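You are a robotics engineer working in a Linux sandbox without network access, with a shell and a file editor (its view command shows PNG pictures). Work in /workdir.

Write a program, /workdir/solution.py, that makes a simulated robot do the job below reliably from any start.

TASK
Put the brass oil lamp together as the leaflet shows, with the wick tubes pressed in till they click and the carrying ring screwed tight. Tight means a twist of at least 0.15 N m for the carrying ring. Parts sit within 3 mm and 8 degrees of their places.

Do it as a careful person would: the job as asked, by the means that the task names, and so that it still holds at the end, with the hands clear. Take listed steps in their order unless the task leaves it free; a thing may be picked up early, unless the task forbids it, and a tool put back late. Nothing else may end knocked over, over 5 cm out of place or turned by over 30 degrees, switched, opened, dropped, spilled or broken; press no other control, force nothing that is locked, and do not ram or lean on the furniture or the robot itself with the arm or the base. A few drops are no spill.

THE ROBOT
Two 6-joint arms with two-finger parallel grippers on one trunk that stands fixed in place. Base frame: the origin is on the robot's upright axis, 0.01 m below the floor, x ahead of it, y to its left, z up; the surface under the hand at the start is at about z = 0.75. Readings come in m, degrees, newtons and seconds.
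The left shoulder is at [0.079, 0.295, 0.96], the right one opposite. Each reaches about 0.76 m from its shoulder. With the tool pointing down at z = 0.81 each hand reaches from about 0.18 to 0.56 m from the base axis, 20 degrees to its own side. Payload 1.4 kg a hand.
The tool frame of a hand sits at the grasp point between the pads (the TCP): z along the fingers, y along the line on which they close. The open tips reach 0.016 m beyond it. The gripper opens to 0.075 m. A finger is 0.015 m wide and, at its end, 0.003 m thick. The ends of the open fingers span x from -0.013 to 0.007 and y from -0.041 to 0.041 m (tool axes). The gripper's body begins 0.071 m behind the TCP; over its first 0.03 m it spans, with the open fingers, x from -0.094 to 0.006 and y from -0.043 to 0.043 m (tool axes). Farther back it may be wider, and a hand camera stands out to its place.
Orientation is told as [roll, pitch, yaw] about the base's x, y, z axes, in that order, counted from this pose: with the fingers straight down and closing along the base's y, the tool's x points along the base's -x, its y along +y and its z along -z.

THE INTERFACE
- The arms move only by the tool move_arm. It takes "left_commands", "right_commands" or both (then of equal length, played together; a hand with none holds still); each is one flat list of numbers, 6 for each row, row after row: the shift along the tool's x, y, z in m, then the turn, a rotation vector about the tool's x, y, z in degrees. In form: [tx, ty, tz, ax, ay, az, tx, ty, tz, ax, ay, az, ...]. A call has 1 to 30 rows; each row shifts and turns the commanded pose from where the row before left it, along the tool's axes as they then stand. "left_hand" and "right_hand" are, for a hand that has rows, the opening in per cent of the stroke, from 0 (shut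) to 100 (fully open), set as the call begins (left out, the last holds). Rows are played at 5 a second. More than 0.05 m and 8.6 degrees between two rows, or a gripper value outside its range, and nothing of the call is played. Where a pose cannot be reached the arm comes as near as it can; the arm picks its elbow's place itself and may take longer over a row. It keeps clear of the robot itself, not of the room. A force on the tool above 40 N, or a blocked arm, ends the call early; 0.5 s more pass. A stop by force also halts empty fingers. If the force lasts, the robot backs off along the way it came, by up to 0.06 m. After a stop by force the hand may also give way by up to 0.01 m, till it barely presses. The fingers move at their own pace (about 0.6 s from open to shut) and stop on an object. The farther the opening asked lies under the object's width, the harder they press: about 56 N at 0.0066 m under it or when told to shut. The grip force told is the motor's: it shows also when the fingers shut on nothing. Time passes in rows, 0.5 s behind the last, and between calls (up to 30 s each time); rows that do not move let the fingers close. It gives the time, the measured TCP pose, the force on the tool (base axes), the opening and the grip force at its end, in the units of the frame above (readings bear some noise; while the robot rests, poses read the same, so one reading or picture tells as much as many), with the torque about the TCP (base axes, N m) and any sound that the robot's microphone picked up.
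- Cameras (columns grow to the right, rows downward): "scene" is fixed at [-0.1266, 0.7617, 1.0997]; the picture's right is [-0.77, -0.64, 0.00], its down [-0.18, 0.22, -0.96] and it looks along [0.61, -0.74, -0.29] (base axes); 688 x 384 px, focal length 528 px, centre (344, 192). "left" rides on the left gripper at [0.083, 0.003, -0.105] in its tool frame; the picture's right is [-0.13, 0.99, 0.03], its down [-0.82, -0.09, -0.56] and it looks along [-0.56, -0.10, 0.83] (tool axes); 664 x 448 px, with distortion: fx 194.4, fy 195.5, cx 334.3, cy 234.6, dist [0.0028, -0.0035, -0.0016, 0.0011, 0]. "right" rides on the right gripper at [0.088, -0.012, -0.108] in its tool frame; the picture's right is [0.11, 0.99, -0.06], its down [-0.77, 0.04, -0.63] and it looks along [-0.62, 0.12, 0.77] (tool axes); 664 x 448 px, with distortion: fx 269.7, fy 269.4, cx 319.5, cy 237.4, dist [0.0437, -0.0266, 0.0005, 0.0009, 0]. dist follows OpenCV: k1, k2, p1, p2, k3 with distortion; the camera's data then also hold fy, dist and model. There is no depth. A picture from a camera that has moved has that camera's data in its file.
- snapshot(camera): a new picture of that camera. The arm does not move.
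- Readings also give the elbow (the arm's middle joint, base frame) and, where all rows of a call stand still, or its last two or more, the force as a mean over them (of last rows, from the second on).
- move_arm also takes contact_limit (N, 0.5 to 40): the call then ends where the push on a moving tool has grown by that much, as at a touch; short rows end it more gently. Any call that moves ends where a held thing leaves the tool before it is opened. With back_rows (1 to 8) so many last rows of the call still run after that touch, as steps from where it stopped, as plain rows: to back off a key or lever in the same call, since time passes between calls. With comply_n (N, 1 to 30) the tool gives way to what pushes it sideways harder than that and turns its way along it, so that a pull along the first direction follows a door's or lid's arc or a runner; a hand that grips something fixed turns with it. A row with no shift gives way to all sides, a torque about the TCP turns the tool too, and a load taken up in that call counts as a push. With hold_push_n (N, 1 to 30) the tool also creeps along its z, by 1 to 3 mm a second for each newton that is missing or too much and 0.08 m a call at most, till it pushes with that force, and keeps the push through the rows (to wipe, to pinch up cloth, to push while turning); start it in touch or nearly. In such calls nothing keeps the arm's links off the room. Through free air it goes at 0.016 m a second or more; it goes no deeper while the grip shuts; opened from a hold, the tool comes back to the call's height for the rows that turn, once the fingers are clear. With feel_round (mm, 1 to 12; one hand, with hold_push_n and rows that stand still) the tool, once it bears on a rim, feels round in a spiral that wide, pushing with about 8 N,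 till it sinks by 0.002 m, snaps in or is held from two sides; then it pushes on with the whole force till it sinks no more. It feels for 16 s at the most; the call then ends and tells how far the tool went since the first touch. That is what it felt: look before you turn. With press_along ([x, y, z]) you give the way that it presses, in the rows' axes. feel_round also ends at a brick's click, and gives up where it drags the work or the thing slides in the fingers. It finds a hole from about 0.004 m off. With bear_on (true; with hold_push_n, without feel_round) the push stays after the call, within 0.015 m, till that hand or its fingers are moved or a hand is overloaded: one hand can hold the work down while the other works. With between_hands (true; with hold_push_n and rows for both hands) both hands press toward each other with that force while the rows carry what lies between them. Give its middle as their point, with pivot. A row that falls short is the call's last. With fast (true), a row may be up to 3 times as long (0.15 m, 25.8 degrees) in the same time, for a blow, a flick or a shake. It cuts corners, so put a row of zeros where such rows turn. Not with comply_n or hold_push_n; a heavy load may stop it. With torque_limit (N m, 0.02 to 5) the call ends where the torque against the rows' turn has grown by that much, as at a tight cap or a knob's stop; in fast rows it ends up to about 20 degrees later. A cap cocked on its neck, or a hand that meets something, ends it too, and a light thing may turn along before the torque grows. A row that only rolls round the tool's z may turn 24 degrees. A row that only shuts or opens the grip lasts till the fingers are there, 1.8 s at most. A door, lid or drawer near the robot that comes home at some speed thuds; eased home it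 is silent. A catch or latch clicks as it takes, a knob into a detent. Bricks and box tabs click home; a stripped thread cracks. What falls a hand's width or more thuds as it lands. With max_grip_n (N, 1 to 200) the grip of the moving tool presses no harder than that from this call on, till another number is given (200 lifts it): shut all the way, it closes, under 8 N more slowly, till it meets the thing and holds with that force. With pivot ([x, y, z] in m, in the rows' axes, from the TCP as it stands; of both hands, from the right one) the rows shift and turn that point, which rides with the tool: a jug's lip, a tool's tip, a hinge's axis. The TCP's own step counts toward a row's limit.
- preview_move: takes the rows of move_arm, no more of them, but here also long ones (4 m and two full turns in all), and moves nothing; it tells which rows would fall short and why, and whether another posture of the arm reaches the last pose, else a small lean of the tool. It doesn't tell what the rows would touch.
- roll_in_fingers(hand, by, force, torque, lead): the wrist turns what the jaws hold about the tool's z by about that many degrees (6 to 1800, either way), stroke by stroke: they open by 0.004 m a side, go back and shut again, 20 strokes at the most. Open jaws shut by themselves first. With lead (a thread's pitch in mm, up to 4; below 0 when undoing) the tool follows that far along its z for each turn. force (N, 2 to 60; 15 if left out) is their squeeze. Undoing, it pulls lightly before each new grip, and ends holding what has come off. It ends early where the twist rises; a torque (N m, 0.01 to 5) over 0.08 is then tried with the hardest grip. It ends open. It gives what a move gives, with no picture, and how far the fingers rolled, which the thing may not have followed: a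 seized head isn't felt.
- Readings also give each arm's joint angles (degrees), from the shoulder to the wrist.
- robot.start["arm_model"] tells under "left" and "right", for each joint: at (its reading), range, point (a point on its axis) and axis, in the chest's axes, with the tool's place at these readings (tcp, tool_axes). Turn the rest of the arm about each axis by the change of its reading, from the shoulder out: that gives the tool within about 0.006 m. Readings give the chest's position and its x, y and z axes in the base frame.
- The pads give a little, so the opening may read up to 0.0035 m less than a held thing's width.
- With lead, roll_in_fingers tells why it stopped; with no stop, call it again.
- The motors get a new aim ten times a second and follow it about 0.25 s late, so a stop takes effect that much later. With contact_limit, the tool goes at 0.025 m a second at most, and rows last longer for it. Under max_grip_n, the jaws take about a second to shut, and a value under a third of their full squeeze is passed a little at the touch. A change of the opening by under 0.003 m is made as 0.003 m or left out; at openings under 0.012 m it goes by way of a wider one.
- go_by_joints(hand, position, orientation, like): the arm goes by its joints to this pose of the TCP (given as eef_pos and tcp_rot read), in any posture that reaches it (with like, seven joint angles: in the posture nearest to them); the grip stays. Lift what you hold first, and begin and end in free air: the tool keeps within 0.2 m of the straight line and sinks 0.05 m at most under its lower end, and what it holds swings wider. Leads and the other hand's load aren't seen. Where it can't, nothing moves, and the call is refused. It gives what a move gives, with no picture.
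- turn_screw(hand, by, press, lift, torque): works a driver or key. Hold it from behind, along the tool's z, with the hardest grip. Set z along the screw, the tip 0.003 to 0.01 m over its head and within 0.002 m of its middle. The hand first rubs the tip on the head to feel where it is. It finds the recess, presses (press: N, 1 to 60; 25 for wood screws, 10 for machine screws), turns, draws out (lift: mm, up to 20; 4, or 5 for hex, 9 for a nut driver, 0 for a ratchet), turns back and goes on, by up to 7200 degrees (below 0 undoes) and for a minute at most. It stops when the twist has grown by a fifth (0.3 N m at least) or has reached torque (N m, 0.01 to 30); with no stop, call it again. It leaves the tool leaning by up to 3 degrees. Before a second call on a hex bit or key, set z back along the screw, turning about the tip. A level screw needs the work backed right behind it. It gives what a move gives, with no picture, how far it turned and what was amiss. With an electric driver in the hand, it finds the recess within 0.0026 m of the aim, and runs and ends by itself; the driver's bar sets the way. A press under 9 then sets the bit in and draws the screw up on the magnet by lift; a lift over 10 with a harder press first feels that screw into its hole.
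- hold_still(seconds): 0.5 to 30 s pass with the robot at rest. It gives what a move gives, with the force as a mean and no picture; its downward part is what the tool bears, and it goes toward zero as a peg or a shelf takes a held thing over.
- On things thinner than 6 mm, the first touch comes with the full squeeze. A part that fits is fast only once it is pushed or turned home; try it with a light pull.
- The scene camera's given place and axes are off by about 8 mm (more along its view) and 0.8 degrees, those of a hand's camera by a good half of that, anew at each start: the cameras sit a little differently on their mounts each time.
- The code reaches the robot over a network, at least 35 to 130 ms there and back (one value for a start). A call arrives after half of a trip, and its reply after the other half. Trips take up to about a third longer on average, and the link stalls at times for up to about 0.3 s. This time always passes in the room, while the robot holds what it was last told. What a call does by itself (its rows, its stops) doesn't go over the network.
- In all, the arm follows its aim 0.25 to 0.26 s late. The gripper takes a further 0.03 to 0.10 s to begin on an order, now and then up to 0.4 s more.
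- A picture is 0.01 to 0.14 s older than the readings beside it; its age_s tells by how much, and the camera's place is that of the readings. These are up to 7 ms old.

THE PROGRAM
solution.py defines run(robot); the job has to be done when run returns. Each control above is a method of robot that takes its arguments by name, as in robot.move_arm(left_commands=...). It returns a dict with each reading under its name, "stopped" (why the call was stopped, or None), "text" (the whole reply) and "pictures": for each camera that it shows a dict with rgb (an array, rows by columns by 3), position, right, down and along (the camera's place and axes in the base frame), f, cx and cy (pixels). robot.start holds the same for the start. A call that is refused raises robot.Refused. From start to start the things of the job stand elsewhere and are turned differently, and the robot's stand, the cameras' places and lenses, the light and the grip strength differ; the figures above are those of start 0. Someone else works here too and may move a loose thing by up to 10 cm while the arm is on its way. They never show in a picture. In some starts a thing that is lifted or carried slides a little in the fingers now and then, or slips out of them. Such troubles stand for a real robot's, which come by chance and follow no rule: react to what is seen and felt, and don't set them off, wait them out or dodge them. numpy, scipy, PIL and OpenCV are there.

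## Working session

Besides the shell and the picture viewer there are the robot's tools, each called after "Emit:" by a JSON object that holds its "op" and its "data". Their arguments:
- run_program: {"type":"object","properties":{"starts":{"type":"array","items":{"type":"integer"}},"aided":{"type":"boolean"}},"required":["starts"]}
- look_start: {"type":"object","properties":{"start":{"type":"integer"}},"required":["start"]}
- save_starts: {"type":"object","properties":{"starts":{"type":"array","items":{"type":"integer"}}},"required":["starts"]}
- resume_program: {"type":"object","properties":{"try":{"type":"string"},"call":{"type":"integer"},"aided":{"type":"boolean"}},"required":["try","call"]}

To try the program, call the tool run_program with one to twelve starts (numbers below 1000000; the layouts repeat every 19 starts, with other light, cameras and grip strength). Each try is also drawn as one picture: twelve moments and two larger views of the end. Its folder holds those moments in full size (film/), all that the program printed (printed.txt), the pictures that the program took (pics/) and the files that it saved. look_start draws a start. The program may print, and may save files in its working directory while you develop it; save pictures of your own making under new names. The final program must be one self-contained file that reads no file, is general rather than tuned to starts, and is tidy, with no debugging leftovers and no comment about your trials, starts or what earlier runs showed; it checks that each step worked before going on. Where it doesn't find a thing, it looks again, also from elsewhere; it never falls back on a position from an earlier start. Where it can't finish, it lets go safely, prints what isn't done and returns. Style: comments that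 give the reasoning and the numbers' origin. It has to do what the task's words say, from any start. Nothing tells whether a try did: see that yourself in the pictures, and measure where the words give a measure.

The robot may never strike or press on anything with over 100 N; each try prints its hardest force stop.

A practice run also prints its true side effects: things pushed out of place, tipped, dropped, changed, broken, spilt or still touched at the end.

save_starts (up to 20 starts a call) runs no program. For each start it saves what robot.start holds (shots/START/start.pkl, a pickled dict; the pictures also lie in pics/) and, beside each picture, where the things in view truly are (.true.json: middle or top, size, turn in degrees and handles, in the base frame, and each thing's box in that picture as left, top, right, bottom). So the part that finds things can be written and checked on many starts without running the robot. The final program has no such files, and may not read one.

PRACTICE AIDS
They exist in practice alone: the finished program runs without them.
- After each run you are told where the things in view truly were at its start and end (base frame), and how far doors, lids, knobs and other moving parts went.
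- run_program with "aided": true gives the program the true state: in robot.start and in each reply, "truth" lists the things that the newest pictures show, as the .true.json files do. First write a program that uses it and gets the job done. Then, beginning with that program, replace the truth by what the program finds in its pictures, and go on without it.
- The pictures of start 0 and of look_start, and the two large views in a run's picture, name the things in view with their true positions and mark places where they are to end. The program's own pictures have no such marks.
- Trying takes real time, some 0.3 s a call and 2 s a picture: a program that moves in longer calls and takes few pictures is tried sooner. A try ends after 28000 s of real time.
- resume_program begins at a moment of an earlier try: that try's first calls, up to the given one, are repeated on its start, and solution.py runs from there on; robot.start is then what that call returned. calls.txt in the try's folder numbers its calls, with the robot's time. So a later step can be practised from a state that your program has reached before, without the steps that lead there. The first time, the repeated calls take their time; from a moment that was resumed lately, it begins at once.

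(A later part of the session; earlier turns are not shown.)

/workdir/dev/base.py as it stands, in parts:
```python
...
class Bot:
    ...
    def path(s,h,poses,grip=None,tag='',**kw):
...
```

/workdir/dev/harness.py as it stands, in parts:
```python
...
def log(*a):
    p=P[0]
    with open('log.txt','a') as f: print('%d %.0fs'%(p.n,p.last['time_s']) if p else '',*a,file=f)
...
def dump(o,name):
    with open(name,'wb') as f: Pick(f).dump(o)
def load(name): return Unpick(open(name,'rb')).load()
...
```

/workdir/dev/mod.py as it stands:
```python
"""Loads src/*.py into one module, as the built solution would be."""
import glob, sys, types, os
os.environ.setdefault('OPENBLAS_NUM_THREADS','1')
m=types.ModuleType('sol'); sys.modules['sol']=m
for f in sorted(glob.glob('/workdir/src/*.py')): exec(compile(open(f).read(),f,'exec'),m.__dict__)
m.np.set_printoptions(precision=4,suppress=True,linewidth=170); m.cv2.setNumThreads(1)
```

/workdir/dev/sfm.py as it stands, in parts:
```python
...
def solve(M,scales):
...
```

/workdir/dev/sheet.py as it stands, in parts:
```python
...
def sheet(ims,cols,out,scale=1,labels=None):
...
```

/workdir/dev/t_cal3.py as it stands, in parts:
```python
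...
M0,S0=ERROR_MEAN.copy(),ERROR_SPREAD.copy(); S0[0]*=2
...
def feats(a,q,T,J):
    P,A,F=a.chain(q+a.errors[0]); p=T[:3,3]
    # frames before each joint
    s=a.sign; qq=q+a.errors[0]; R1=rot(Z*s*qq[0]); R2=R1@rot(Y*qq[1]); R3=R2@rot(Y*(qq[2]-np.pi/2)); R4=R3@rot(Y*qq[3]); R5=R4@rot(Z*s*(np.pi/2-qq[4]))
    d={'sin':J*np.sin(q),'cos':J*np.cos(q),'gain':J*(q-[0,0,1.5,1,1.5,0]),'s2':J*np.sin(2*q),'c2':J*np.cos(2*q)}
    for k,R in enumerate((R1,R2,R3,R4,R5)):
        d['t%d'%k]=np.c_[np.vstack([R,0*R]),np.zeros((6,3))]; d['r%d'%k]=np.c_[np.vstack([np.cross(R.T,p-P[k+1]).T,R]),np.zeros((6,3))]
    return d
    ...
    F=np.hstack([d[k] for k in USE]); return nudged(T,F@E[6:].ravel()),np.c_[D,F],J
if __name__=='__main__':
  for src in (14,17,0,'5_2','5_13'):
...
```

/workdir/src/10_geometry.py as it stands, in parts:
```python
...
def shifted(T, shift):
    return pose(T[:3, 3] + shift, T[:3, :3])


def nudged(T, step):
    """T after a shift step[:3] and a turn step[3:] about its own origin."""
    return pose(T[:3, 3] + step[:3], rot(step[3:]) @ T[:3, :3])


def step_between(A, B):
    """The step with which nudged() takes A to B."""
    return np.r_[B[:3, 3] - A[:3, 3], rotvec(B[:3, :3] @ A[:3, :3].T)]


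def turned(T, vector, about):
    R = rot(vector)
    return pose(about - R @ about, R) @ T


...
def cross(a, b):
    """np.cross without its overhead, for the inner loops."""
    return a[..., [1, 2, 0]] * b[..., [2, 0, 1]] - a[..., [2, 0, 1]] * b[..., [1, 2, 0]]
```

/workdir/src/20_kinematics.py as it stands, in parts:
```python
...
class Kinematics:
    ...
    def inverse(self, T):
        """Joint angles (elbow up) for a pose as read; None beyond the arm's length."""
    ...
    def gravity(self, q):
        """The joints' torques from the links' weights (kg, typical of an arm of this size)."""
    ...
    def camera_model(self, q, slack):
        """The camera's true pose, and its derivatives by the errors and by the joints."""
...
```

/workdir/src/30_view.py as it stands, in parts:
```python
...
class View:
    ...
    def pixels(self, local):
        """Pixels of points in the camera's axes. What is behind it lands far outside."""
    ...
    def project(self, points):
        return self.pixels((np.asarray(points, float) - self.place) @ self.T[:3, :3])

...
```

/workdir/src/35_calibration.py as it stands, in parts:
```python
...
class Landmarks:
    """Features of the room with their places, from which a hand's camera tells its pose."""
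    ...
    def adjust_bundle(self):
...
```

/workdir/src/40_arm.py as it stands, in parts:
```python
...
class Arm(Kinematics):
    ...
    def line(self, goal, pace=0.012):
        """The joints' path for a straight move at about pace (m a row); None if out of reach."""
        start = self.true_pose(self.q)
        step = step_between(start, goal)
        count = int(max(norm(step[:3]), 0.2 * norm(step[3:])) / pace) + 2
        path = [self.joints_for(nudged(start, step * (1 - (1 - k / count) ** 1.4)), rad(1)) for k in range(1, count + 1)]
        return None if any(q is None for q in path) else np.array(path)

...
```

```bash
cd /workdir/dev && cat > t_cal5.py <<'E'
from t_cal3 import *
np.set_printoptions(precision=1)
L=load('../tmp/L14.pkl'); a=L.arms[0]; Landmarks.LEFT_OVER=Landmarks.LEFT_OVER*20; L.adjust_bundle(); L.adjust_bundle()
n=np.bincount(L.owner[L.feature]); keep=[k for k in range(len(n)) if n[k]>100]
Y_=[];D0=[];F=[]
for k in keep:
    v=L.views[k]; T,D,J=a.camera_model(v.q,v.slack); Y_.append(step_between(T,v.T)); D0.append(D); F.append(feats(a,v.q,T,J))
Y_=np.array(Y_); S=S0.copy(); S[5]=.1; S[0]=.1; D0=np.array(D0)*S.ravel(); sd=np.array([.3e-3]*3+[.8e-3]*3)
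for name,use in dict(none={},ecc={'sin':.02,'cos':.02},gain={'gain':.02},h2={'s2':.01,'c2':.01},trans={'t%d'%k:.004 for k in range(5)},rot={'r%d'%k:.01 for k in range(5)},geo={**{'t%d'%k:.004 for k in range(5)},**{'r%d'%k:.01 for k in range(5)}}).items():
    A=np.concatenate([D0]+[np.array([f[k] for f in F])*s for k,s in use.items()],2)/sd[:,None]; w=np.ones(len(A))
    for it in range(20):
        B=(A*w[:,None,None]).reshape(-1,A.shape[2]); c=np.linalg.solve(B.T@B+np.eye(B.shape[1]),B.T@(Y_/sd*w[:,None]).ravel()); r=Y_/sd-A@c; w=1/(1+(r**2).mean(1)/6)
    print(name,np.median(abs(r*sd),0)*1.48e3,[keep[i] for i in np.nonzero(w<.4)[0]])
    if name=='none':
        for i in np.nonzero(w<.6)[0]: print('   ',keep[i],deg(L.views[keep[i]].q).round(),r[i]*sd*1e3)
E
python t_cal5.py; python - <<'E'
import sys; sys.path.insert(0,'/workdir/dev')
from harness import *; from sheet import sheet
L=load('/workdir/tmp/L14.pkl'); ims=[]
for k in (2,6,7,79):
    v=L.views[k]; im=v.rgb[...,::-1].copy(); o=L.owner[L.feature]==k
    for p,q in zip(v.pixels(L.bearings[L.feature[o]]),v.project(L.points[L.point_of[o]])): cv2.circle(im,np.int32(p),1,(0,0,255),-1); cv2.line(im,np.int32(p),np.int32(p+10*(q-p)),(255,0,255))
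    ims.append(im)
sheet(ims,2,'/workdir/tmp/a.png')
E
```

```text
none [0.4 0.4 0.5 1.7 1.3 1.1] [2, 5, 6, 7, 39, 54, 56, 57, 58, 59, 76, 78, 79, 80]
    2 [ 37. -49. 133.  56.  91.  85.] [ -0.3   1.4   2.8 -15.1  -2.8   1.3]
    5 [-14.  31.  49.  83.  95. 104.] [ 1.9 -0.5 -2.   0.8  2.3 -2.7]
    6 [27. 42. 32. 77. 90. 49.] [ 5.8  0.8 -4.3  3.   2.  -4.3]
    7 [-25.  43.  38.  81.  84. -71.] [ 7.7 -0.9 -5.5 -3.1  7.9 -7.9]
    10 [ 67.  -8. 114.  83. 127. -50.] [-0.6  0.6  0.8  2.1  0.6  3.4]
    14 [-41. -36. 116.  76.  60. -69.] [ 0.1  0.3  0.8  3.3  4.  -1.1]
    37 [ 11. -25. 118.  83.  61.  47.] [-0.   0.4  1.1 -4.   1.  -0.8]
    39 [ 13. -35. 101.  73.  61.  -4.] [-0.2 -0.3  0.4 -7.3 -0.2  1.5]
    42 [ 13. -27.  97.  83. 107.  41.] [ 0.   0.1 -0.  -3.9 -1.4 -0.6]
    45 [ 26.   3.  83.  71. 132.  74.] [ 0.3  0.6 -0.1  3.  -0.5  2.6]
    47 [ 49.  19.  77.  57. 127.  92.] [-0.1  0.4 -0.9  2.7 -1.1  1.2]
    54 [ 21. -41. 122.  70.  88.  69.] [-0.   0.4  0.9 -8.4  0.1 -0.1]
    56 [ 40. -45. 137.  52. 143.  60.] [ 5.2  0.8 -0.7  1.4  2.1 -2.4]
    57 [ 61. -27. 108.  63. 143.  24.] [ 1.5  0.3  0.   1.3 -3.1 -3.6]
    58 [ 72. -18. 125.  56. 147.  31.] [ 2.9  0.5 -0.6  5.   0.3  0.5]
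    59 [ 71.  -3. 118.  40. 150.   9.] [ 0.   0.8  0.4  5.3 -3.8  0.7]
    60 [ 64. -12.  84.  78. 119.   3.] [-1.7 -0.6 -0.2 -0.8 -1.  -1.3]
    66 [ 7. 32. 60. 69. 45. 71.] [-1.2  0.9 -0.2 -0.9 -0.5 -0.5]
    76 [ 50. -29. 120.  68. 142. -60.] [ 4.4 -0.3 -0.6  2.2  3.1  0.6]
    77 [ 58. -25. 135.  40. 146. -73.] [ 1.5  0.  -0.   3.  -0.  -0.6]
    78 [ 29. -37. 138.  58. 129. -60.] [ 0.8  1.7 -0.  -6.4  0.9 -2.4]
    79 [ 11. -52. 139.  54. 111.  -7.] [ -0.1   1.   -0.4  -8.8 -11.1  -1. ]
    80 [ 11. -45. 130.  53. 107.  41.] [  0.1   0.7   0.5  -3.7 -10.8   0.6]
ecc [0.4 0.5 0.4 1.7 1.4 1.1] [2, 5, 6, 7, 39, 54, 56, 57, 58, 59, 76, 78, 79, 80]
gain [0.4 0.4 0.5 1.5 1.4 1.1] [2, 5, 6, 7, 39, 54, 56, 57, 58, 59, 60, 76, 78, 79, 80]
h2 [0.4 0.4 0.4 1.7 1.3 1.1] [2, 5, 6, 7, 39, 54, 56, 57, 58, 59, 76, 78, 79, 80]
trans [0.4 0.4 0.4 1.6 1.3 1.1] [2, 5, 6, 7, 39, 54, 56, 57, 58, 59, 76, 78, 79, 80]
rot [0.4 0.4 0.5 1.7 1.2 1.1] [2, 5, 6, 7, 14, 39, 54, 56, 57, 58, 59, 76, 77, 78, 79, 80]
geo [0.4 0.4 0.4 1.8 1.3 1.1] [2, 5, 6, 7, 14, 39, 54, 56, 57, 58, 59, 76, 78, 79, 80]
```

View /workdir/tmp/a.png

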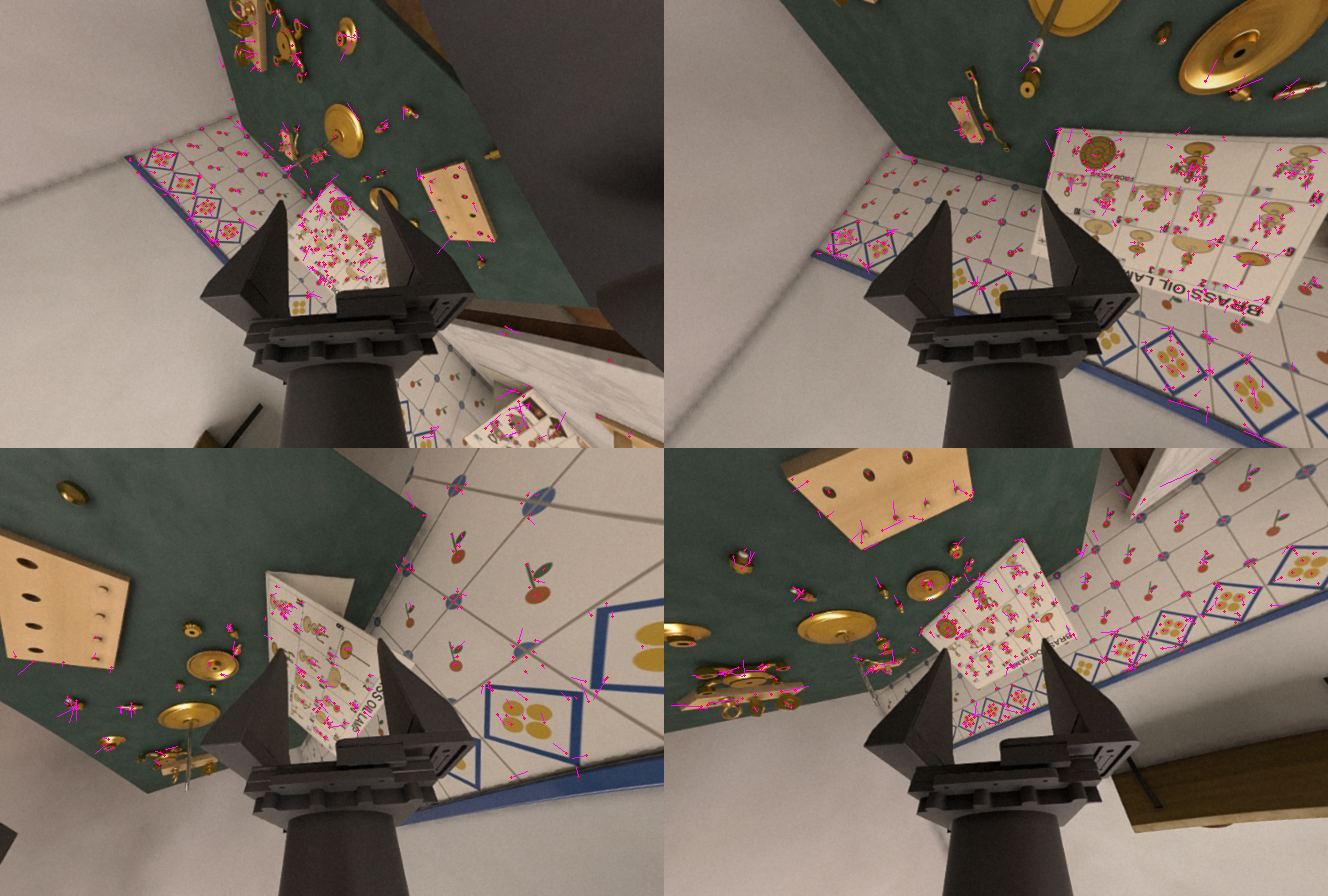

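```bash
cd /workdir/dev && cat > t_cal6.py <<'E'
from harness import *
from scipy.optimize import least_squares
np.set_printoptions(precision=1)
if not os.path.exists('../tmp/free14.pkl'):
    L=load('../tmp/L14.pkl'); a=L.arms[0]; Landmarks.LEFT_OVER=Landmarks.LEFT_OVER*20; L.adjust_bundle(); L.adjust_bundle()
    n=np.bincount(L.owner[L.feature]); dump((a,[(k,v.q,v.slack,v.T) for k,v in enumerate(L.views) if n[k]>70]),'../tmp/free14.pkl')
a,D=load('../tmp/free14.pkl'); idx,Q,SL,TT=[np.array(x) for x in zip(*D)]; TAU=np.array([a.gravity(q) for q in Q])
RV=lambda v:Rotation.from_rotvec(v).as_matrix(); LG=lambda R:Rotation.from_matrix(R).as_rotvec(); tp=lambda R:np.swapaxes(R,-1,-2)
def fk(q):
    s=a.sign; o=np.outer
    R1=RV(o(s*q[:,0],Z)); R2=R1@RV(o(q[:,1],Y)); R3=R2@RV(o(q[:,2]-np.pi/2,Y)); R4=R3@RV(o(q[:,3],Y)); R5=R4@RV(o(s*(np.pi/2-q[:,4]),Z)); R6=R5@RV(o(s*q[:,5],X))
    P=np.cumsum([a.root+0*R1[...,0],.02*R1[...,0],.264*R2[...,2],R3@(.245,0,.06),.074*R4[...,0],0*R1[...,0]],0); A=np.array([s*R1[...,2],R1[...,1],R1[...,1],R1[...,1],-s*R4[...,2],s*R5[...,0]])
    p=P[5]+R6@(.1663,0,-.044); return p,R6@a.FLANGE,np.concatenate([np.cross(A,p-P),A],2).transpose(1,2,0)
c0=np.array([.4,.2,.95])
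def corr(q,x,iters,cap,sg):
    p,R,J=fk(q); W=np.r_[1,1,1,[np.exp(x[24])]*3]; Rw=rot(sg*x[15:18]); pg=(p-c0)@Rw.T+c0+sg*x[12:15]; Rg=Rw@R; d=0*q
    for i in range(iters):
        if i: p,R,J=fk(q+d)
        e=np.c_[pg-p,LG(Rg@tp(R))]*W; J=J*W[:,None]; d=d+(tp(J)@np.linalg.solve(J@tp(J)+np.exp(2*x[25])*np.eye(6),e[...,None]))[...,0]
    c=np.exp(x[26])
    if cap=='clip': return np.clip(d,-c,c)
    n=norm(d,axis=1) if cap=='2' else abs(d).max(1)
    return d*np.minimum(1,c/n)[:,None] if cap else d
def res(x,iters,cap,order):
    load_=ERROR_MEAN[2]*TAU+ERROR_MEAN[4]*np.tanh(TAU/.02)-ERROR_MEAN[3]*SL; M=nudged(a.mount,x[6:12]); G=shifted(turned(np.eye(4),x[21:24],c0),x[18:21])
    if order==0: q=Q+x[:6]+load_; q=q+corr(q,x,iters,cap,1)
    else:
        qt=np.array([a.inverse(G@T@inv(M)) for T in TT]); q=Q+x[:6]+load_-corr(qt-(order==2)*x[:6],x,iters,cap,-1)
    p,R,_=fk(q); T=G@TT
    return np.c_[T[:,:3,3]-p-R@M[:3,3],LG(T[:,:3,:3]@tp(R@M[:3,:3]))]
sd=np.array([.3e-3]*3+[.8e-3]*3)
if __name__=='__main__':
 for order in (0,1,2):
  for iters in (1,3):
   for cap in ('','inf'):
    x0=np.r_[a.errors[0],a.errors[1],-.013,0,.004,0,-.01,.01,-.013,0,.004,0,-.01,.01,np.log([.1,.01,.12])]; ps=np.r_[[.1]*6,ERROR_SPREAD[1],[.05]*12,3,3,3]
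    try: r=least_squares(lambda x:np.r_[(res(x,iters,cap,order)/sd).ravel(),(x-x0)/ps],x0,loss='soft_l1',f_scale=2,x_scale=np.r_[[.002]*24,.3,.3,.3],max_nfev=40)
    except Exception as e: print(order,iters,cap,'fail'); continue
    e=res(r.x,iters,cap,order); print(order,iters,cap,'%.0f'%r.cost,e.std(0)*1e3,r.x[:6]*1e3,r.x[12:18]*1e3,r.x[18:24]*1e3,np.exp(r.x[24:]).round(3).tolist(),flush=True)
E
time python t_cal6.py
```

```text
0 1  924 [1.4 0.5 0.9 2.2 2.5 1.7] [ 44.8   1.3   2.  -93.1  -7.5 -70.3] [  7.6  19.    5.1  -9.5 -52.4  86.7] [  5.7   3.5   7.3  -7.  -53.6  38.5] [0.397, 0.024, 0.12]
0 1 inf 774 [0.5 0.5 0.5 2.9 2.5 1.6] [-35.1   0.8   5.7 -96.5  -6.7 -69.8] [-12.3   0.3   9.6  -4.5 -18.3  11.2] [ -7.5  12.4  11.1  -3.6 -19.7  44.1] [0.237, 0.001, 0.094]
0 3  1029 [1.5 0.5 1.  2.9 2.4 1.7] [-12.9  -2.1   6.1 -95.   -6.3 -69.5] [   1.3  -10.2   24.2   -0.6 -105.3  -15.9] [   3.8   -5.8   26.8   -0.1 -107.4   -4.8] [0.029, 0.007, 0.12]
0 3 inf 851 [0.5 0.5 0.9 3.2 2.4 1.5] [ -0.1  -1.6   5.9 -94.9  -6.  -68.4] [-16.9   1.4   5.3  -4.6  -9.8  11.3] [-15.4   1.6   7.5  -3.2 -11.7   9.7] [0.08, 0.012, 0.124]
1 1  1039 [1.4 0.5 1.  3.3 2.6 1.7] [ 10.5  -0.5   7.6 -97.7  -6.4 -70.4] [-0.9  5.2  4.7  0.3 -0.8 18.4] [-0.2  1.8  5.9  2.  -3.   5.6] [3.452, 0.078, 0.12]
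1 1 inf 935 [0.8 0.5 0.9 3.4 2.4 1.4] [ -1.2  -2.    5.3 -94.1  -6.1 -68.8] [-6.2  0.3  3.1 -4.9 -7.4  7.8] [-4.7  0.8  5.6 -3.4 -9.3  7.2] [0.091, 0.004, 0.044]
1 3  1002 [1.4 0.5 0.9 2.8 2.7 1.7] [ -3.3  -2.2   5.7 -94.8  -6.3 -70.1] [  -1.7   -2.7   73.3 -105.9 -160.8   17.7] [ -12.1    6.4   74.5 -104.6 -163.2   19.3] [0.02, 0.004, 0.12]
1 3 inf 815 [0.5 0.5 0.7 3.3 2.3 1.4] [-24.8  -1.3   4.6 -94.3  -6.2 -69.9] [-17.1   0.8   8.   -7.6 -15.8  10.7] [-13.3   9.4  10.2  -6.3 -17.9  33.6] [0.03, 0.004, 0.13]
2 1  fail
2 1 inf 912 [0.8 0.6 1.  2.9 2.5 1.3] [ 37.6  -1.3   6.1 -93.5  -5.4 -69.6] [-4.5  0.9  2.3 -1.5 -8.1  8.5] [ -7.5 -11.6   4.   -0.2  -7.8 -30.7] [0.074, 0.002, 0.039]
2 3  973 [1.3 0.5 1.2 2.3 2.7 1.6] [-63.2  -0.7   6.  -93.8  -5.4 -70.5] [ -2.2   8.    6.9   9.2 -18.2  28.8] [  3.7  29.6   8.5  11.1 -17.5  90.6] [0.278, 0.068, 0.12]
2 3 inf 824 [0.6 0.6 0.9 2.3 2.6 1.3] [-27.5  -0.3   5.7 -92.5  -5.1 -69.8] [ -9.7   0.8   4.   -0.9 -12.4  10.8] [ -6.3   9.9   5.2   0.8 -10.4  36.9] [0.183, 0.004, 0.081]
real	0m38.942s
user	0m38.151s
sys	0m0.251s
```

```bash
cd /workdir/dev && cat > t_cal7.py <<'E'
from t_cal6 import *
x0=np.r_[a.errors[0],a.errors[1],-.013,0,.004,0,-.01,.01,-.013,0,.004,0,-.01,.01,np.log([.1,.002,.1])]; x0[0]=0; ps=np.r_[.005,[.1]*5,ERROR_SPREAD[1],[.05]*12,3,3,3]
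r=least_squares(lambda x:np.r_[(res(x,1,'inf',0)/sd).ravel(),(x-x0)/ps],x0,loss='cauchy',f_scale=2,x_scale=np.r_[[.002]*24,.3,.3,.3],max_nfev=60); x=r.x
e=res(x,1,'inf',0); p,R,J=fk(Q); et=np.c_[e[:,:3]+np.cross(e[:,3:],p-TT[:,:3,3]),e[:,3:]]; dq=np.linalg.solve(J,et[...,None])[...,0]; c=corr(Q+x[:6],x,1,'inf',1)
print(x[:24].reshape(4,6)*1e3,np.exp(x[24:]).tolist())
for i in np.argsort(-norm(e/sd,axis=1))[:28]: print(idx[i],deg(Q[i]).round().astype(int),et[i]*1e3,(dq[i]*1e3).round().astype(int),(c[i]*1e3).round().astype(int))
E
python t_cal7.py
```

```text
[[ -0.3   0.6   5.3 -95.8  -6.4 -69.8]
 [ -4.7   1.8   2.5   4.1  -6.4   0.2]
 [-11.1   0.4   9.6  -7.1 -18.7  12.1]
 [ -9.4   0.6  11.2  -5.8 -20.1  10.5]] [0.17279405539850215, 0.00090479381930055, 0.08612535392680562]
2 [ 37 -49 133  56  91  85] [ -1.1  -0.1   2.7 -14.8  -3.9   1.8] [ -2 -12   0   0  -8   5] [ 86 -44  -7  33  73  65]
79 [ 11 -52 139  54 111  -7] [  0.4  -0.1   0.8  -8.9 -12.4  -1.4] [-10 -12   3  -7 -12  -5] [ 40 -62 -10  67  34  42]
80 [ 11 -45 130  53 107  41] [  0.4   0.1   1.5  -3.7 -12.4   0.4] [-3 -9  3 -7 -2 -1] [ 30 -60  -5  54  29  32]
78 [ 29 -37 138  58 129 -60] [ 0.4  0.3 -0.5 -7.4  2.  -1.8] [ -9  -3   0  -5 -11  -9] [ 55 -46  -8  81  33  75]
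7 [-25  43  38  81  84 -71] [-0.7 -0.7 -1.3 -6.5 -0.  -2.7] [-2 -6 16 -6 -7 -2] [-12 -60  86 -34  -9  -2]
6 [27 42 32 77 90 49] [ 2.5  1.3 -0.  -0.  -4.  -0. ] [ -4   7 -11   1  -1  -5] [  6 -66  86 -34   9  10]
54 [ 21 -41 122  70  88  69] [-0.2 -0.7  0.3 -7.8 -0.2 -0.5] [-3 -3  2 -2 -8  0] [ 51 -55  -3  35  35  53]
14 [-41 -36 116  76  60 -69] [-0.8  0.7 -0.2  3.6  5.3 -2.5] [-2  3 -2  5  4 -7] [-86 -37  -7  69 -51 -65]
39 [ 13 -35 101  73  61  -4] [-0.2 -0.7  1.  -6.9 -1.6  0.5] [-1 -2  0 -3 -5  4] [ 32 -52  -2  16  30  37]
9 [ 41  41  39  83  91 -69] [-0.8 -1.2  0.3  3.9  3.1 -0.7] [  3  13 -24  17   2   2] [ 16 -66  70 -23  17  23]
10 [ 67  -8 114  83 127 -50] [-0.7  1.3  0.4  2.6  2.9  4.2] [-1 -1 -1  7 -2  3] [ 55  -6 -17  59   9  84]
58 [ 72 -18 125  56 147  31] [ 0.7  0.9 -0.2  3.3 -0.7  5.2] [-4  3 -1  2  2  2] [ 47   7 -29  83  33  86]
59 [ 71  -3 118  40 150   9] [ 0.2  1.3 -0.2  5.  -1.2  2.7] [-1  0  2  3  3  0] [ 41  -4 -29  84  40  74]
56 [ 40 -45 137  52 143  60] [ 1.6  0.2  0.2 -2.2 -1.3  3. ] [ -9   3   0 -11  -4  -7] [ 59 -17 -20  86  48  79]
76 [ 50 -29 120  68 142 -60] [ 0.4  0.2 -0.1 -0.6  1.   5.3] [-3  5 -3  1  0  4] [ 54  -8 -20  82  34  86]
60 [ 64 -12  84  78 119   3] [-1.9 -0.6 -0.4 -1.4  1.3 -0.8] [ 8 -1  2  3  2  8] [ 65  -7 -25  48  55  64]
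45 [ 26   3  83  71 132  74] [-0.   0.9  0.3  3.2 -1.   3.4] [ 0  0 -1  2  4  2] [ 18 -47  13  37  16  34]
47 [ 49  19  77  57 127  92] [ 0.   0.7 -1.   2.7 -0.4  1.9] [ 0  0  4 -2  3  1] [ 23 -34   8  27  27  31]
42 [ 13 -27  97  83 107  41] [-0.  -0.5 -0.1 -4.  -2.2 -0.8] [ 0 -2  2 -3 -4  0] [ 25 -47  -4  41  17  35]
37 [ 11 -25 118  83  61  47] [-0.3 -0.2  1.1 -3.5  0.9 -0.5] [-1  0 -3  4 -4 -2] [ 18 -67  16  15   1  35]
61 [ 48   7  84  80 124  24] [-0.9  0.3 -0.5  1.6  3.4  1.5] [ 1  1  1  4 -1  3] [ 32 -29   0  39  19  49]
33 [-31 -11 100  73  27  26] [-0.6 -0.4 -0.1  1.4 -1.8 -3.6] [ 1  0  0  4 -1 -6] [-42 -44   9  65 -26 -48]
17 [-20   0  75  77  61 -24] [ 0.1  0.9  0.1 -0.5 -2.2 -2.1] [-4  1 -1  1 -4 -5] [-30 -58  29  17 -21  -9]
62 [ 49  17  72  81 135  26] [-0.5  0.4 -0.5  2.6  2.   2.4] [0 1 0 4 1 4] [ 27 -27  -3  46  19  49]
66 [ 7 32 60 69 45 71] [-1.1  0.7  0.4 -1.8  0.3 -0.5] [-2 -5  7 -1 -3 -2] [ -2 -80  86 -35   0  15]
1 [-23 -32 114  77 111  65] [ 0.1  0.6  0.6  3.8  0.3 -1.1] [ 0  1 -2  0  3 -2] [-45 -59   8  28 -27 -25]
36 [-34   9 106  65  38  57] [-0.5 -1.2 -0.1 -1.2  2.5 -1.6] [ 3 -2  3  1  0  2] [-32 -53  37  28 -18 -30]
35 [-50  -9 100  75  42  -8] [ 0.1  0.  -1.1  2.8  1.8 -0.4] [ 2 -1  4 -5  3  1] [-59 -33   7  62 -34 -57]
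```

```bash
cd /workdir/dev && cat > t_cal8.py <<'E'
from t_cal6 import *; import t_cal6
def corr(q,x,iters,cap,sg):
    p,R,J=fk(q); e=x[12:15]+np.cross(x[15:18],p-c0); w=np.exp(x[24:30]); J=J[:,:3]*w
    return (tp(J)@np.linalg.solve(J@tp(J)+np.exp(2*x[30])*np.eye(3),e[...,None]))[...,0]*w
t_cal6.corr=corr
for free in (1e-3,2):
    x0=np.r_[a.errors[0],a.errors[1],-.013,0,.004,0,0,0,-.013,0,.004,0,0,0,np.zeros(6),np.log(.01)]; x0[0]=0; ps=np.r_[.01,[.1]*5,ERROR_SPREAD[1],[.05]*12,1e-3,[free]*5,3]
    r=least_squares(lambda x:np.r_[(res(x,1,'inf',0)/sd).ravel(),(x-x0)/ps],x0,loss='cauchy',f_scale=2,x_scale=np.r_[[.002]*24,[.3]*7],max_nfev=60); x=r.x
    e=res(x,1,'inf',0); p,R,J=fk(Q); et=np.c_[e[:,:3]+np.cross(e[:,3:],p-TT[:,:3,3]),e[:,3:]]; c=(J@corr(Q+x[:6],x,1,'inf',1)[...,None])[...,0]
    print(r.cost,x[:24].reshape(4,6)*1e3,np.exp(x[24:]).round(3).tolist(),np.median(abs(e),0)*1.48e3)
    sv=np.linalg.svd(fk(Q+x[:6])[2])[1][:,-1]
    for i in np.argsort(-norm(e/sd,axis=1))[:14]: print(idx[i],deg(Q[i]).round().astype(int),et[i]*1e3,c[i]*1e3,'%.3f'%sv[i])
print([(int(idx[i]),round(float(sv[i]),3)) for i in np.argsort(sv)[:20]])
E
python t_cal8.py
```

```text
568.8073592585629 [[  2.5  -0.7   7.5 -93.   -6.8 -70.2]
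 [ -4.8   1.8   2.6   4.2  -6.7   0.1]
 [ -0.4   3.8   5.9   0.1  10.4  -6.1]
 [  1.2  -0.1   3.    1.4  -2.8  -3.1]] [1.0, 1.0, 1.0, 1.0, 1.0, 1.0, 0.811] [0.4 0.4 0.5 1.6 1.7 1.3]
7 [-25  43  38  81  84 -71] [ 6.6 -1.3 -5.9 -3.6  9.1 -7.3] [ 0.2  0.6  1.6  2.7 -4.7  0.7] 0.043
6 [27 42 32 77 90 49] [ 6.4  0.3 -4.8  2.4  1.6 -4.2] [ 0.3  0.7  1.6 -1.5 -3.5  1.5] 0.034
2 [ 37 -49 133  56  91  85] [ -0.1   0.5   2.7 -16.   -2.7   1.3] [ 0.5  0.   1.8 -3.4 -5.1  1.4] 0.077
79 [ 11 -52 139  54 111  -7] [  0.1   0.6   0.9 -10.2 -12.   -1.6] [ 0.5  0.3  1.5  0.3 -5.7  1.8] 0.069
56 [ 40 -45 137  52 143  60] [ 5.3  0.6 -0.7  0.2  1.6 -2.3] [ 0.3  0.3  1.4 -2.  -4.5  2.3] 0.062
80 [ 11 -45 130  53 107  41] [  0.2   0.5   1.5  -4.7 -11.5  -0.2] [ 0.5  0.4  1.7 -0.2 -6.   2.1] 0.086
76 [ 50 -29 120  68 142 -60] [ 4.1  0.1 -0.7  0.8  2.7  0.9] [ 0.   0.5  1.2 -1.8 -3.9  2. ] 0.075
78 [ 29 -37 138  58 129 -60] [ 0.6  0.9  0.2 -8.3  0.3 -2.6] [ 0.3  0.3  1.2 -0.4 -4.4  1.8] 0.081
54 [ 21 -41 122  70  88  69] [-0.1 -0.2  0.6 -9.1  0.2 -0.3] [ 0.5  0.2  1.3 -1.4 -5.4  1.5] 0.085
5 [-14  31  49  83  95 104] [ 2.  -0.4 -1.9  1.2  3.2 -2.7] [ 0.2  0.8  1.4  1.4 -4.6  1.6] 0.062
58 [ 72 -18 125  56 147  31] [ 3.   0.4 -0.7  2.7  0.4  1.5] [ 0.3  0.3  1.  -1.8 -2.3  1.3] 0.082
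39 [ 13 -35 101  73  61  -4] [-0.1 -0.3  1.2 -7.9 -0.3  0.7] [ 0.3  0.3  1.3 -0.8 -6.   1.7] 0.078
57 [ 61 -27 108  63 143  24] [ 1.5 -0.5  0.1  0.5 -1.9 -3.9] [ 0.2  0.7  1.4 -3.4 -3.5  2.2] 0.085
9 [ 41  41  39  83  91 -69] [-0.5 -1.3 -0.   3.3  1.5 -0.4] [ 0.3  0.6  1.6 -1.8 -3.   1.4] 0.045
547.7895231003413 [[  0.1  -1.5  13.3 -91.8  -6.  -70. ]
 [ -4.7   1.8   2.6   4.2  -6.4   0.2]
 [  2.2   2.3   8.8  -3.5   9.3  -7.6]
 [  1.4   0.5   2.9   1.8  -2.3  -1.2]] [1.0, 0.725, 2.135, 1.588, 0.696, 0.201, 1.042] [0.4 0.5 0.5 1.6 1.5 1.2]
7 [-25  43  38  81  84 -71] [ 6.5 -1.  -5.5 -3.2  8.4 -7. ] [ 1.5  0.5  2.6  4.5 -9.7 -0.4] 0.044
6 [27 42 32 77 90 49] [ 6.4  0.2 -4.7  2.3  1.7 -4.5] [ 1.   0.   3.  -4.4 -8.7  1. ] 0.034
2 [ 37 -49 133  56  91  85] [ -0.2   0.5   2.5 -15.7  -2.1   0.9] [  1.2  -0.6   4.3  -7.4 -10.    1. ] 0.077
79 [ 11 -52 139  54 111  -7] [  0.1   0.6   0.7  -9.2 -11.3  -1.5] [  1.6  -0.2   3.7  -2.2 -12.2   0.8] 0.069
56 [ 40 -45 137  52 143  60] [ 5.4  0.6 -0.8  0.9  1.5 -2. ] [ 1.1 -0.6  3.4 -6.6 -8.6  1.2] 0.061
76 [ 50 -29 120  68 142 -60] [ 4.2  0.  -0.7  0.6  2.3  0.7] [ 0.5 -0.3  2.5 -6.7 -6.5  1.2] 0.075
80 [ 11 -45 130  53 107  41] [  0.1   0.6   1.4  -4.  -11.    0. ] [  1.6  -0.1   4.   -2.2 -12.3   1. ] 0.086
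78 [ 29 -37 138  58 129 -60] [ 0.7  0.9  0.1 -7.6  0.4 -2.6] [ 1.3 -0.5  2.8 -4.5 -9.2  0.9] 0.081
54 [ 21 -41 122  70  88  69] [-0.2 -0.2  0.4 -8.7  0.9 -0.4] [  1.5  -0.4   3.5  -4.1 -11.4   0.9] 0.085
5 [-14  31  49  83  95 104] [ 2.  -0.2 -1.7  1.4  3.2 -1.9] [  1.4   0.5   2.8   2.6 -10.3   0.2] 0.062
58 [ 72 -18 125  56 147  31] [ 3.1  0.  -0.5  1.  -0.3  0.8] [ 0.6 -0.8  2.  -6.1 -2.7  1.2] 0.082
39 [ 13 -35 101  73  61  -4] [-0.2 -0.3  1.  -7.6  0.5  0.3] [  1.   -0.    3.4  -2.6 -12.6   1.1] 0.078
57 [ 61 -27 108  63 143  24] [ 1.5 -0.5  0.2  0.4 -2.3 -4.2] [ 0.5 -0.3  3.  -8.7 -5.4  1.5] 0.084
10 [ 67  -8 114  83 127 -50] [-0.3  0.2  1.3 -3.2 -0.5  3.8] [ 0.4 -0.4  1.4 -3.5 -2.2  0.9] 0.121
[(6, 0.034), (8, 0.038), (7, 0.044), (9, 0.046), (56, 0.061), (5, 0.062), (79, 0.069), (28, 0.071), (33, 0.072), (76, 0.075), (2, 0.077), (66, 0.077), (39, 0.078), (14, 0.08), (78, 0.081), (58, 0.082), (77, 0.083), (67, 0.084), (26, 0.084), (57, 0.084)]
```

```bash
cd /workdir/dev && sed -i 's/    if order==0: q=Q+x\[:6\]+load_; q=q+corr(q,x,iters,cap,1)/    if order==0: q=Q+x[:6]+load_; q=q+corr(q,x,iters,cap,1)\n    elif order==3: q=Q+x[:6]+load_+corr(Q,x,iters,cap,1)/' t_cal6.py && cat > t_cal9.py <<'E'
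from t_cal6 import *
for order,iters in ((3,1),(0,1),(1,1),(0,2),(1,2)):
   for cap,c in (('inf',.15),('2',.25)):
    x0=np.r_[a.errors[0],a.errors[1],-.016,0,.008,0,-.015,.01,-.016,0,.008,0,-.015,.01,np.log([.2,.005,c])]; x0[0]=0; ps=np.r_[.01,[.1]*5,ERROR_SPREAD[1],[.03]*12,2,2,2]
    try: r=least_squares(lambda x:np.r_[(res(x,iters,cap,order)/sd).ravel(),(x-x0)/ps],x0,loss='soft_l1',f_scale=3,x_scale=np.r_[[.002]*24,.3,.3,.3],max_nfev=60)
    except Exception as e: print(order,iters,cap,'fail'); continue
    e=res(r.x,iters,cap,order); print(order,iters,cap,'%.0f'%r.cost,e.std(0)*1e3,r.x[:6]*1e3,r.x[12:18]*1e3,r.x[18:24]*1e3,np.exp(r.x[24:]).round(3).tolist(),flush=True)
E
python t_cal9.py
```

```text
3 1 inf 632 [0.4 0.4 0.5 1.5 2.4 1.4] [  0.1   3.1   6.7 -95.3  -5.9 -68.6] [-19.5   0.5   9.5  -0.9 -17.5  12.9] [-18.6   0.5   9.2   0.1 -14.   10.6] [0.217, 0.004, 0.154]
3 1 2 670 [0.4 0.4 0.6 1.5 2.4 1.4] [ -3.9   3.2   6.  -94.5  -5.9 -70. ] [-19.7   0.5   6.9  -1.7 -19.1  11.7] [-18.4   1.8   6.6  -0.4 -15.3  13.5] [0.134, 0.003, 0.235]
0 1 inf 931 [0.5 0.5 0.5 2.9 2.5 1.6] [ -2.1   0.8   5.7 -96.7  -6.8 -69.8] [-12.7   0.8   9.6  -4.4 -18.   11.3] [-10.8   1.5  11.   -3.4 -19.5  11. ] [0.296, 0.002, 0.096]
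0 1 2 970 [0.5 0.5 0.6 2.9 2.5 1.7] [ -2.3   0.8   5.7 -96.6  -6.9 -69.8] [-13.5  -0.2   7.2  -3.7 -18.   10.2] [-11.6   0.6   8.7  -2.9 -19.5  10.1] [0.292, 0.001, 0.155]
1 1 inf fail
1 1 2 fail
0 2 inf 1030 [0.4 0.6 0.8 3.2 2.5 1.4] [  0.1  -1.5   5.2 -94.4  -6.1 -68.4] [-16.4   1.2   6.7  -7.8 -13.4  11.5] [-14.9   1.3   9.   -6.4 -15.4   9.7] [0.209, 0.007, 0.124]
0 2 2 1068 [0.5 0.5 1.  3.1 2.4 1.5] [ -0.3  -1.    4.6 -94.3  -6.2 -69.6] [-19.8   1.4   3.1 -12.1 -12.3  13.7] [-18.2   1.6   5.6 -10.6 -14.3  12.2] [0.336, 0.027, 0.222]
1 2 inf 989 [0.5 0.5 0.7 3.3 2.4 1.4] [ -1.4  -1.2   4.5 -94.1  -6.2 -69.9] [-15.5   1.    8.   -7.8 -15.6  10.5] [-13.9   1.5  10.2  -6.2 -17.8   9.9] [0.204, 0.002, 0.118]
1 2 2 1045 [0.5 0.5 0.8 3.3 2.4 1.4] [ -1.3  -1.2   4.5 -94.1  -6.2 -69.8] [-15.7   0.4   4.9  -7.3 -15.5  10.9] [-14.1   0.9   7.2  -5.9 -17.6  10.3] [0.266, 0.001, 0.182]
```

```bash
cd /workdir/dev && cat > t_cal9.py <<'E'
from t_cal6 import *
def res2(x,mode):
    E=ERROR_MEAN; ld=(E[2]+x[27:33])*TAU+(E[4]+x[33:39])*np.tanh(TAU/.02)-(E[3]+x[39:45])*SL; M=nudged(a.mount,x[6:12]); G=shifted(turned(np.eye(4),x[21:24],c0),x[18:21])
    c=corr(Q,x,1,mode,1); c=corr(Q+x[45]*c+x[46]*x[:6],x,1,mode,1)
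    p,R,_=fk(Q+x[:6]+ld+c); T=G@TT
    return np.c_[T[:,:3,3]-p-R@M[:3,3],LG(T[:,:3,:3]@tp(R@M[:3,:3]))],c
for cap,c in (('inf',.15),('2',.25)):
    x0=np.r_[a.errors[0],a.errors[1],-.016,0,.008,0,-.015,.01,-.016,0,.008,0,-.015,.01,np.log([.2,.005,c]),np.zeros(20)]; x0[0]=0; ps=np.r_[.01,[.1]*5,ERROR_SPREAD[1],[.03]*12,2,2,2,[.003]*18,1,1]
    r=least_squares(lambda x:np.r_[(res2(x,cap)[0]/sd).ravel(),(x-x0)/ps],x0,loss='soft_l1',f_scale=3,x_scale=np.r_[[.002]*24,.3,.3,.3,[.001]*18,.1,.1],max_nfev=60); x=r.x
    e,c=res2(x,cap); print(cap,'%.0f'%r.cost,e.std(0)*1e3,np.exp(x[24:27]).round(3).tolist(),x[45:].round(2).tolist()); print(np.r_[x[:24],x[27:45]].reshape(-1,6)*1e3)
    if cap=='inf':
      for i in np.argsort(-norm(e/sd,axis=1))[:12]: print(idx[i],deg(Q[i]).round().astype(int),e[i]*1e3,(c[i]*1e3).round().astype(int))
E
python t_cal9.py
```

```text
inf 471 [0.4 0.4 0.4 1.3 1.4 1.1] [0.445, 0.002, 0.121] [-0.17, -0.16]
[[ -0.3  -1.2   5.7 -95.1  -6.  -70.4]
 [ -4.7   1.9   2.5   4.2  -6.7   0.2]
 [-15.4   0.3   9.5  -1.  -17.2  10.4]
 [-14.6   0.4   9.1   0.  -14.2   8.5]
 [ -0.    0.1   0.7  -2.   -2.1  -0. ]
 [  0.    2.7  -0.8  -0.2   0.1   0. ]
 [  0.3  -0.5  -0.2  -0.5  -0.4  -0.1]]
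79 [ 11 -52 139  54 111  -7] [-0.   0.4  0.1 -2.6 -5.4 -0.8] [ 56 -75 -11  88  43  54]
9 [ 41  41  39  83  91 -69] [ 0.1 -1.8  0.5  3.1  1.5 -0.9] [ 25 -88 116 -40  20  31]
56 [ 40 -45 137  52 143  60] [ 1.1 -0.2 -0.2  3.6  3.5  1.4] [ 81 -17 -26 121  59 111]
7 [-25  43  38  81  84 -71] [-1.3 -0.4 -0.9 -2.   0.1 -2.5] [-13 -81 121 -47  -7  -5]
78 [ 29 -37 138  58 129 -60] [ 0.6  0.8  0.2 -4.3  0.  -1.6] [ 74 -55  -7 108  38  97]
80 [ 11 -45 130  53 107  41] [ 0.4  0.2 -0.   1.5 -4.9  0.6] [ 44 -72  -6  72  38  41]
43 [ 30 -11  87  74  97  85] [ 0.2  0.3 -0.9  3.  -2.6 -0. ] [ 47 -53  12  31  34  47]
54 [ 21 -41 122  70  88  69] [ 0.8 -0.4 -0.3  0.8  3.9 -0.2] [ 72 -65  -3  48  43  71]
6 [27 42 32 77 90 49] [-0.2  0.8 -0.1  0.7 -3.9 -0.5] [ 10 -81 121 -49  11  12]
8 [ 45  49  35  79 131 -74] [ 0.2  1.   0.5 -2.7  1.9 -0.1] [ 24 -75  97  -9  21  39]
45 [ 26   3  83  71 132  74] [ 0.2  0.7 -0.4  2.7 -0.4  2.2] [ 29 -55  22  48  21  45]
14 [-41 -36 116  76  60 -69] [-0.1  0.6  0.5 -0.2  3.1 -1.6] [-98 -47 -10  88 -46 -88]
2 487 [0.4 0.4 0.5 1.4 1.4 1.1] [0.442, 0.001, 0.18] [-0.23, -0.25]
[[ -0.8  -1.5   6.2 -95.2  -5.8 -70.3]
 [ -4.7   1.9   2.5   4.2  -6.7   0.2]
 [-15.3   0.2   7.1  -2.1 -16.3  10.2]
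 [-14.5   0.5   6.6  -1.  -12.9   8.8]
 [  0.    0.1   0.7  -1.8  -1.8   0. ]
 [  0.    2.9  -0.8  -0.1   0.1  -0. ]
 [  0.3  -0.6  -0.2  -0.5  -0.4  -0.1]]
```

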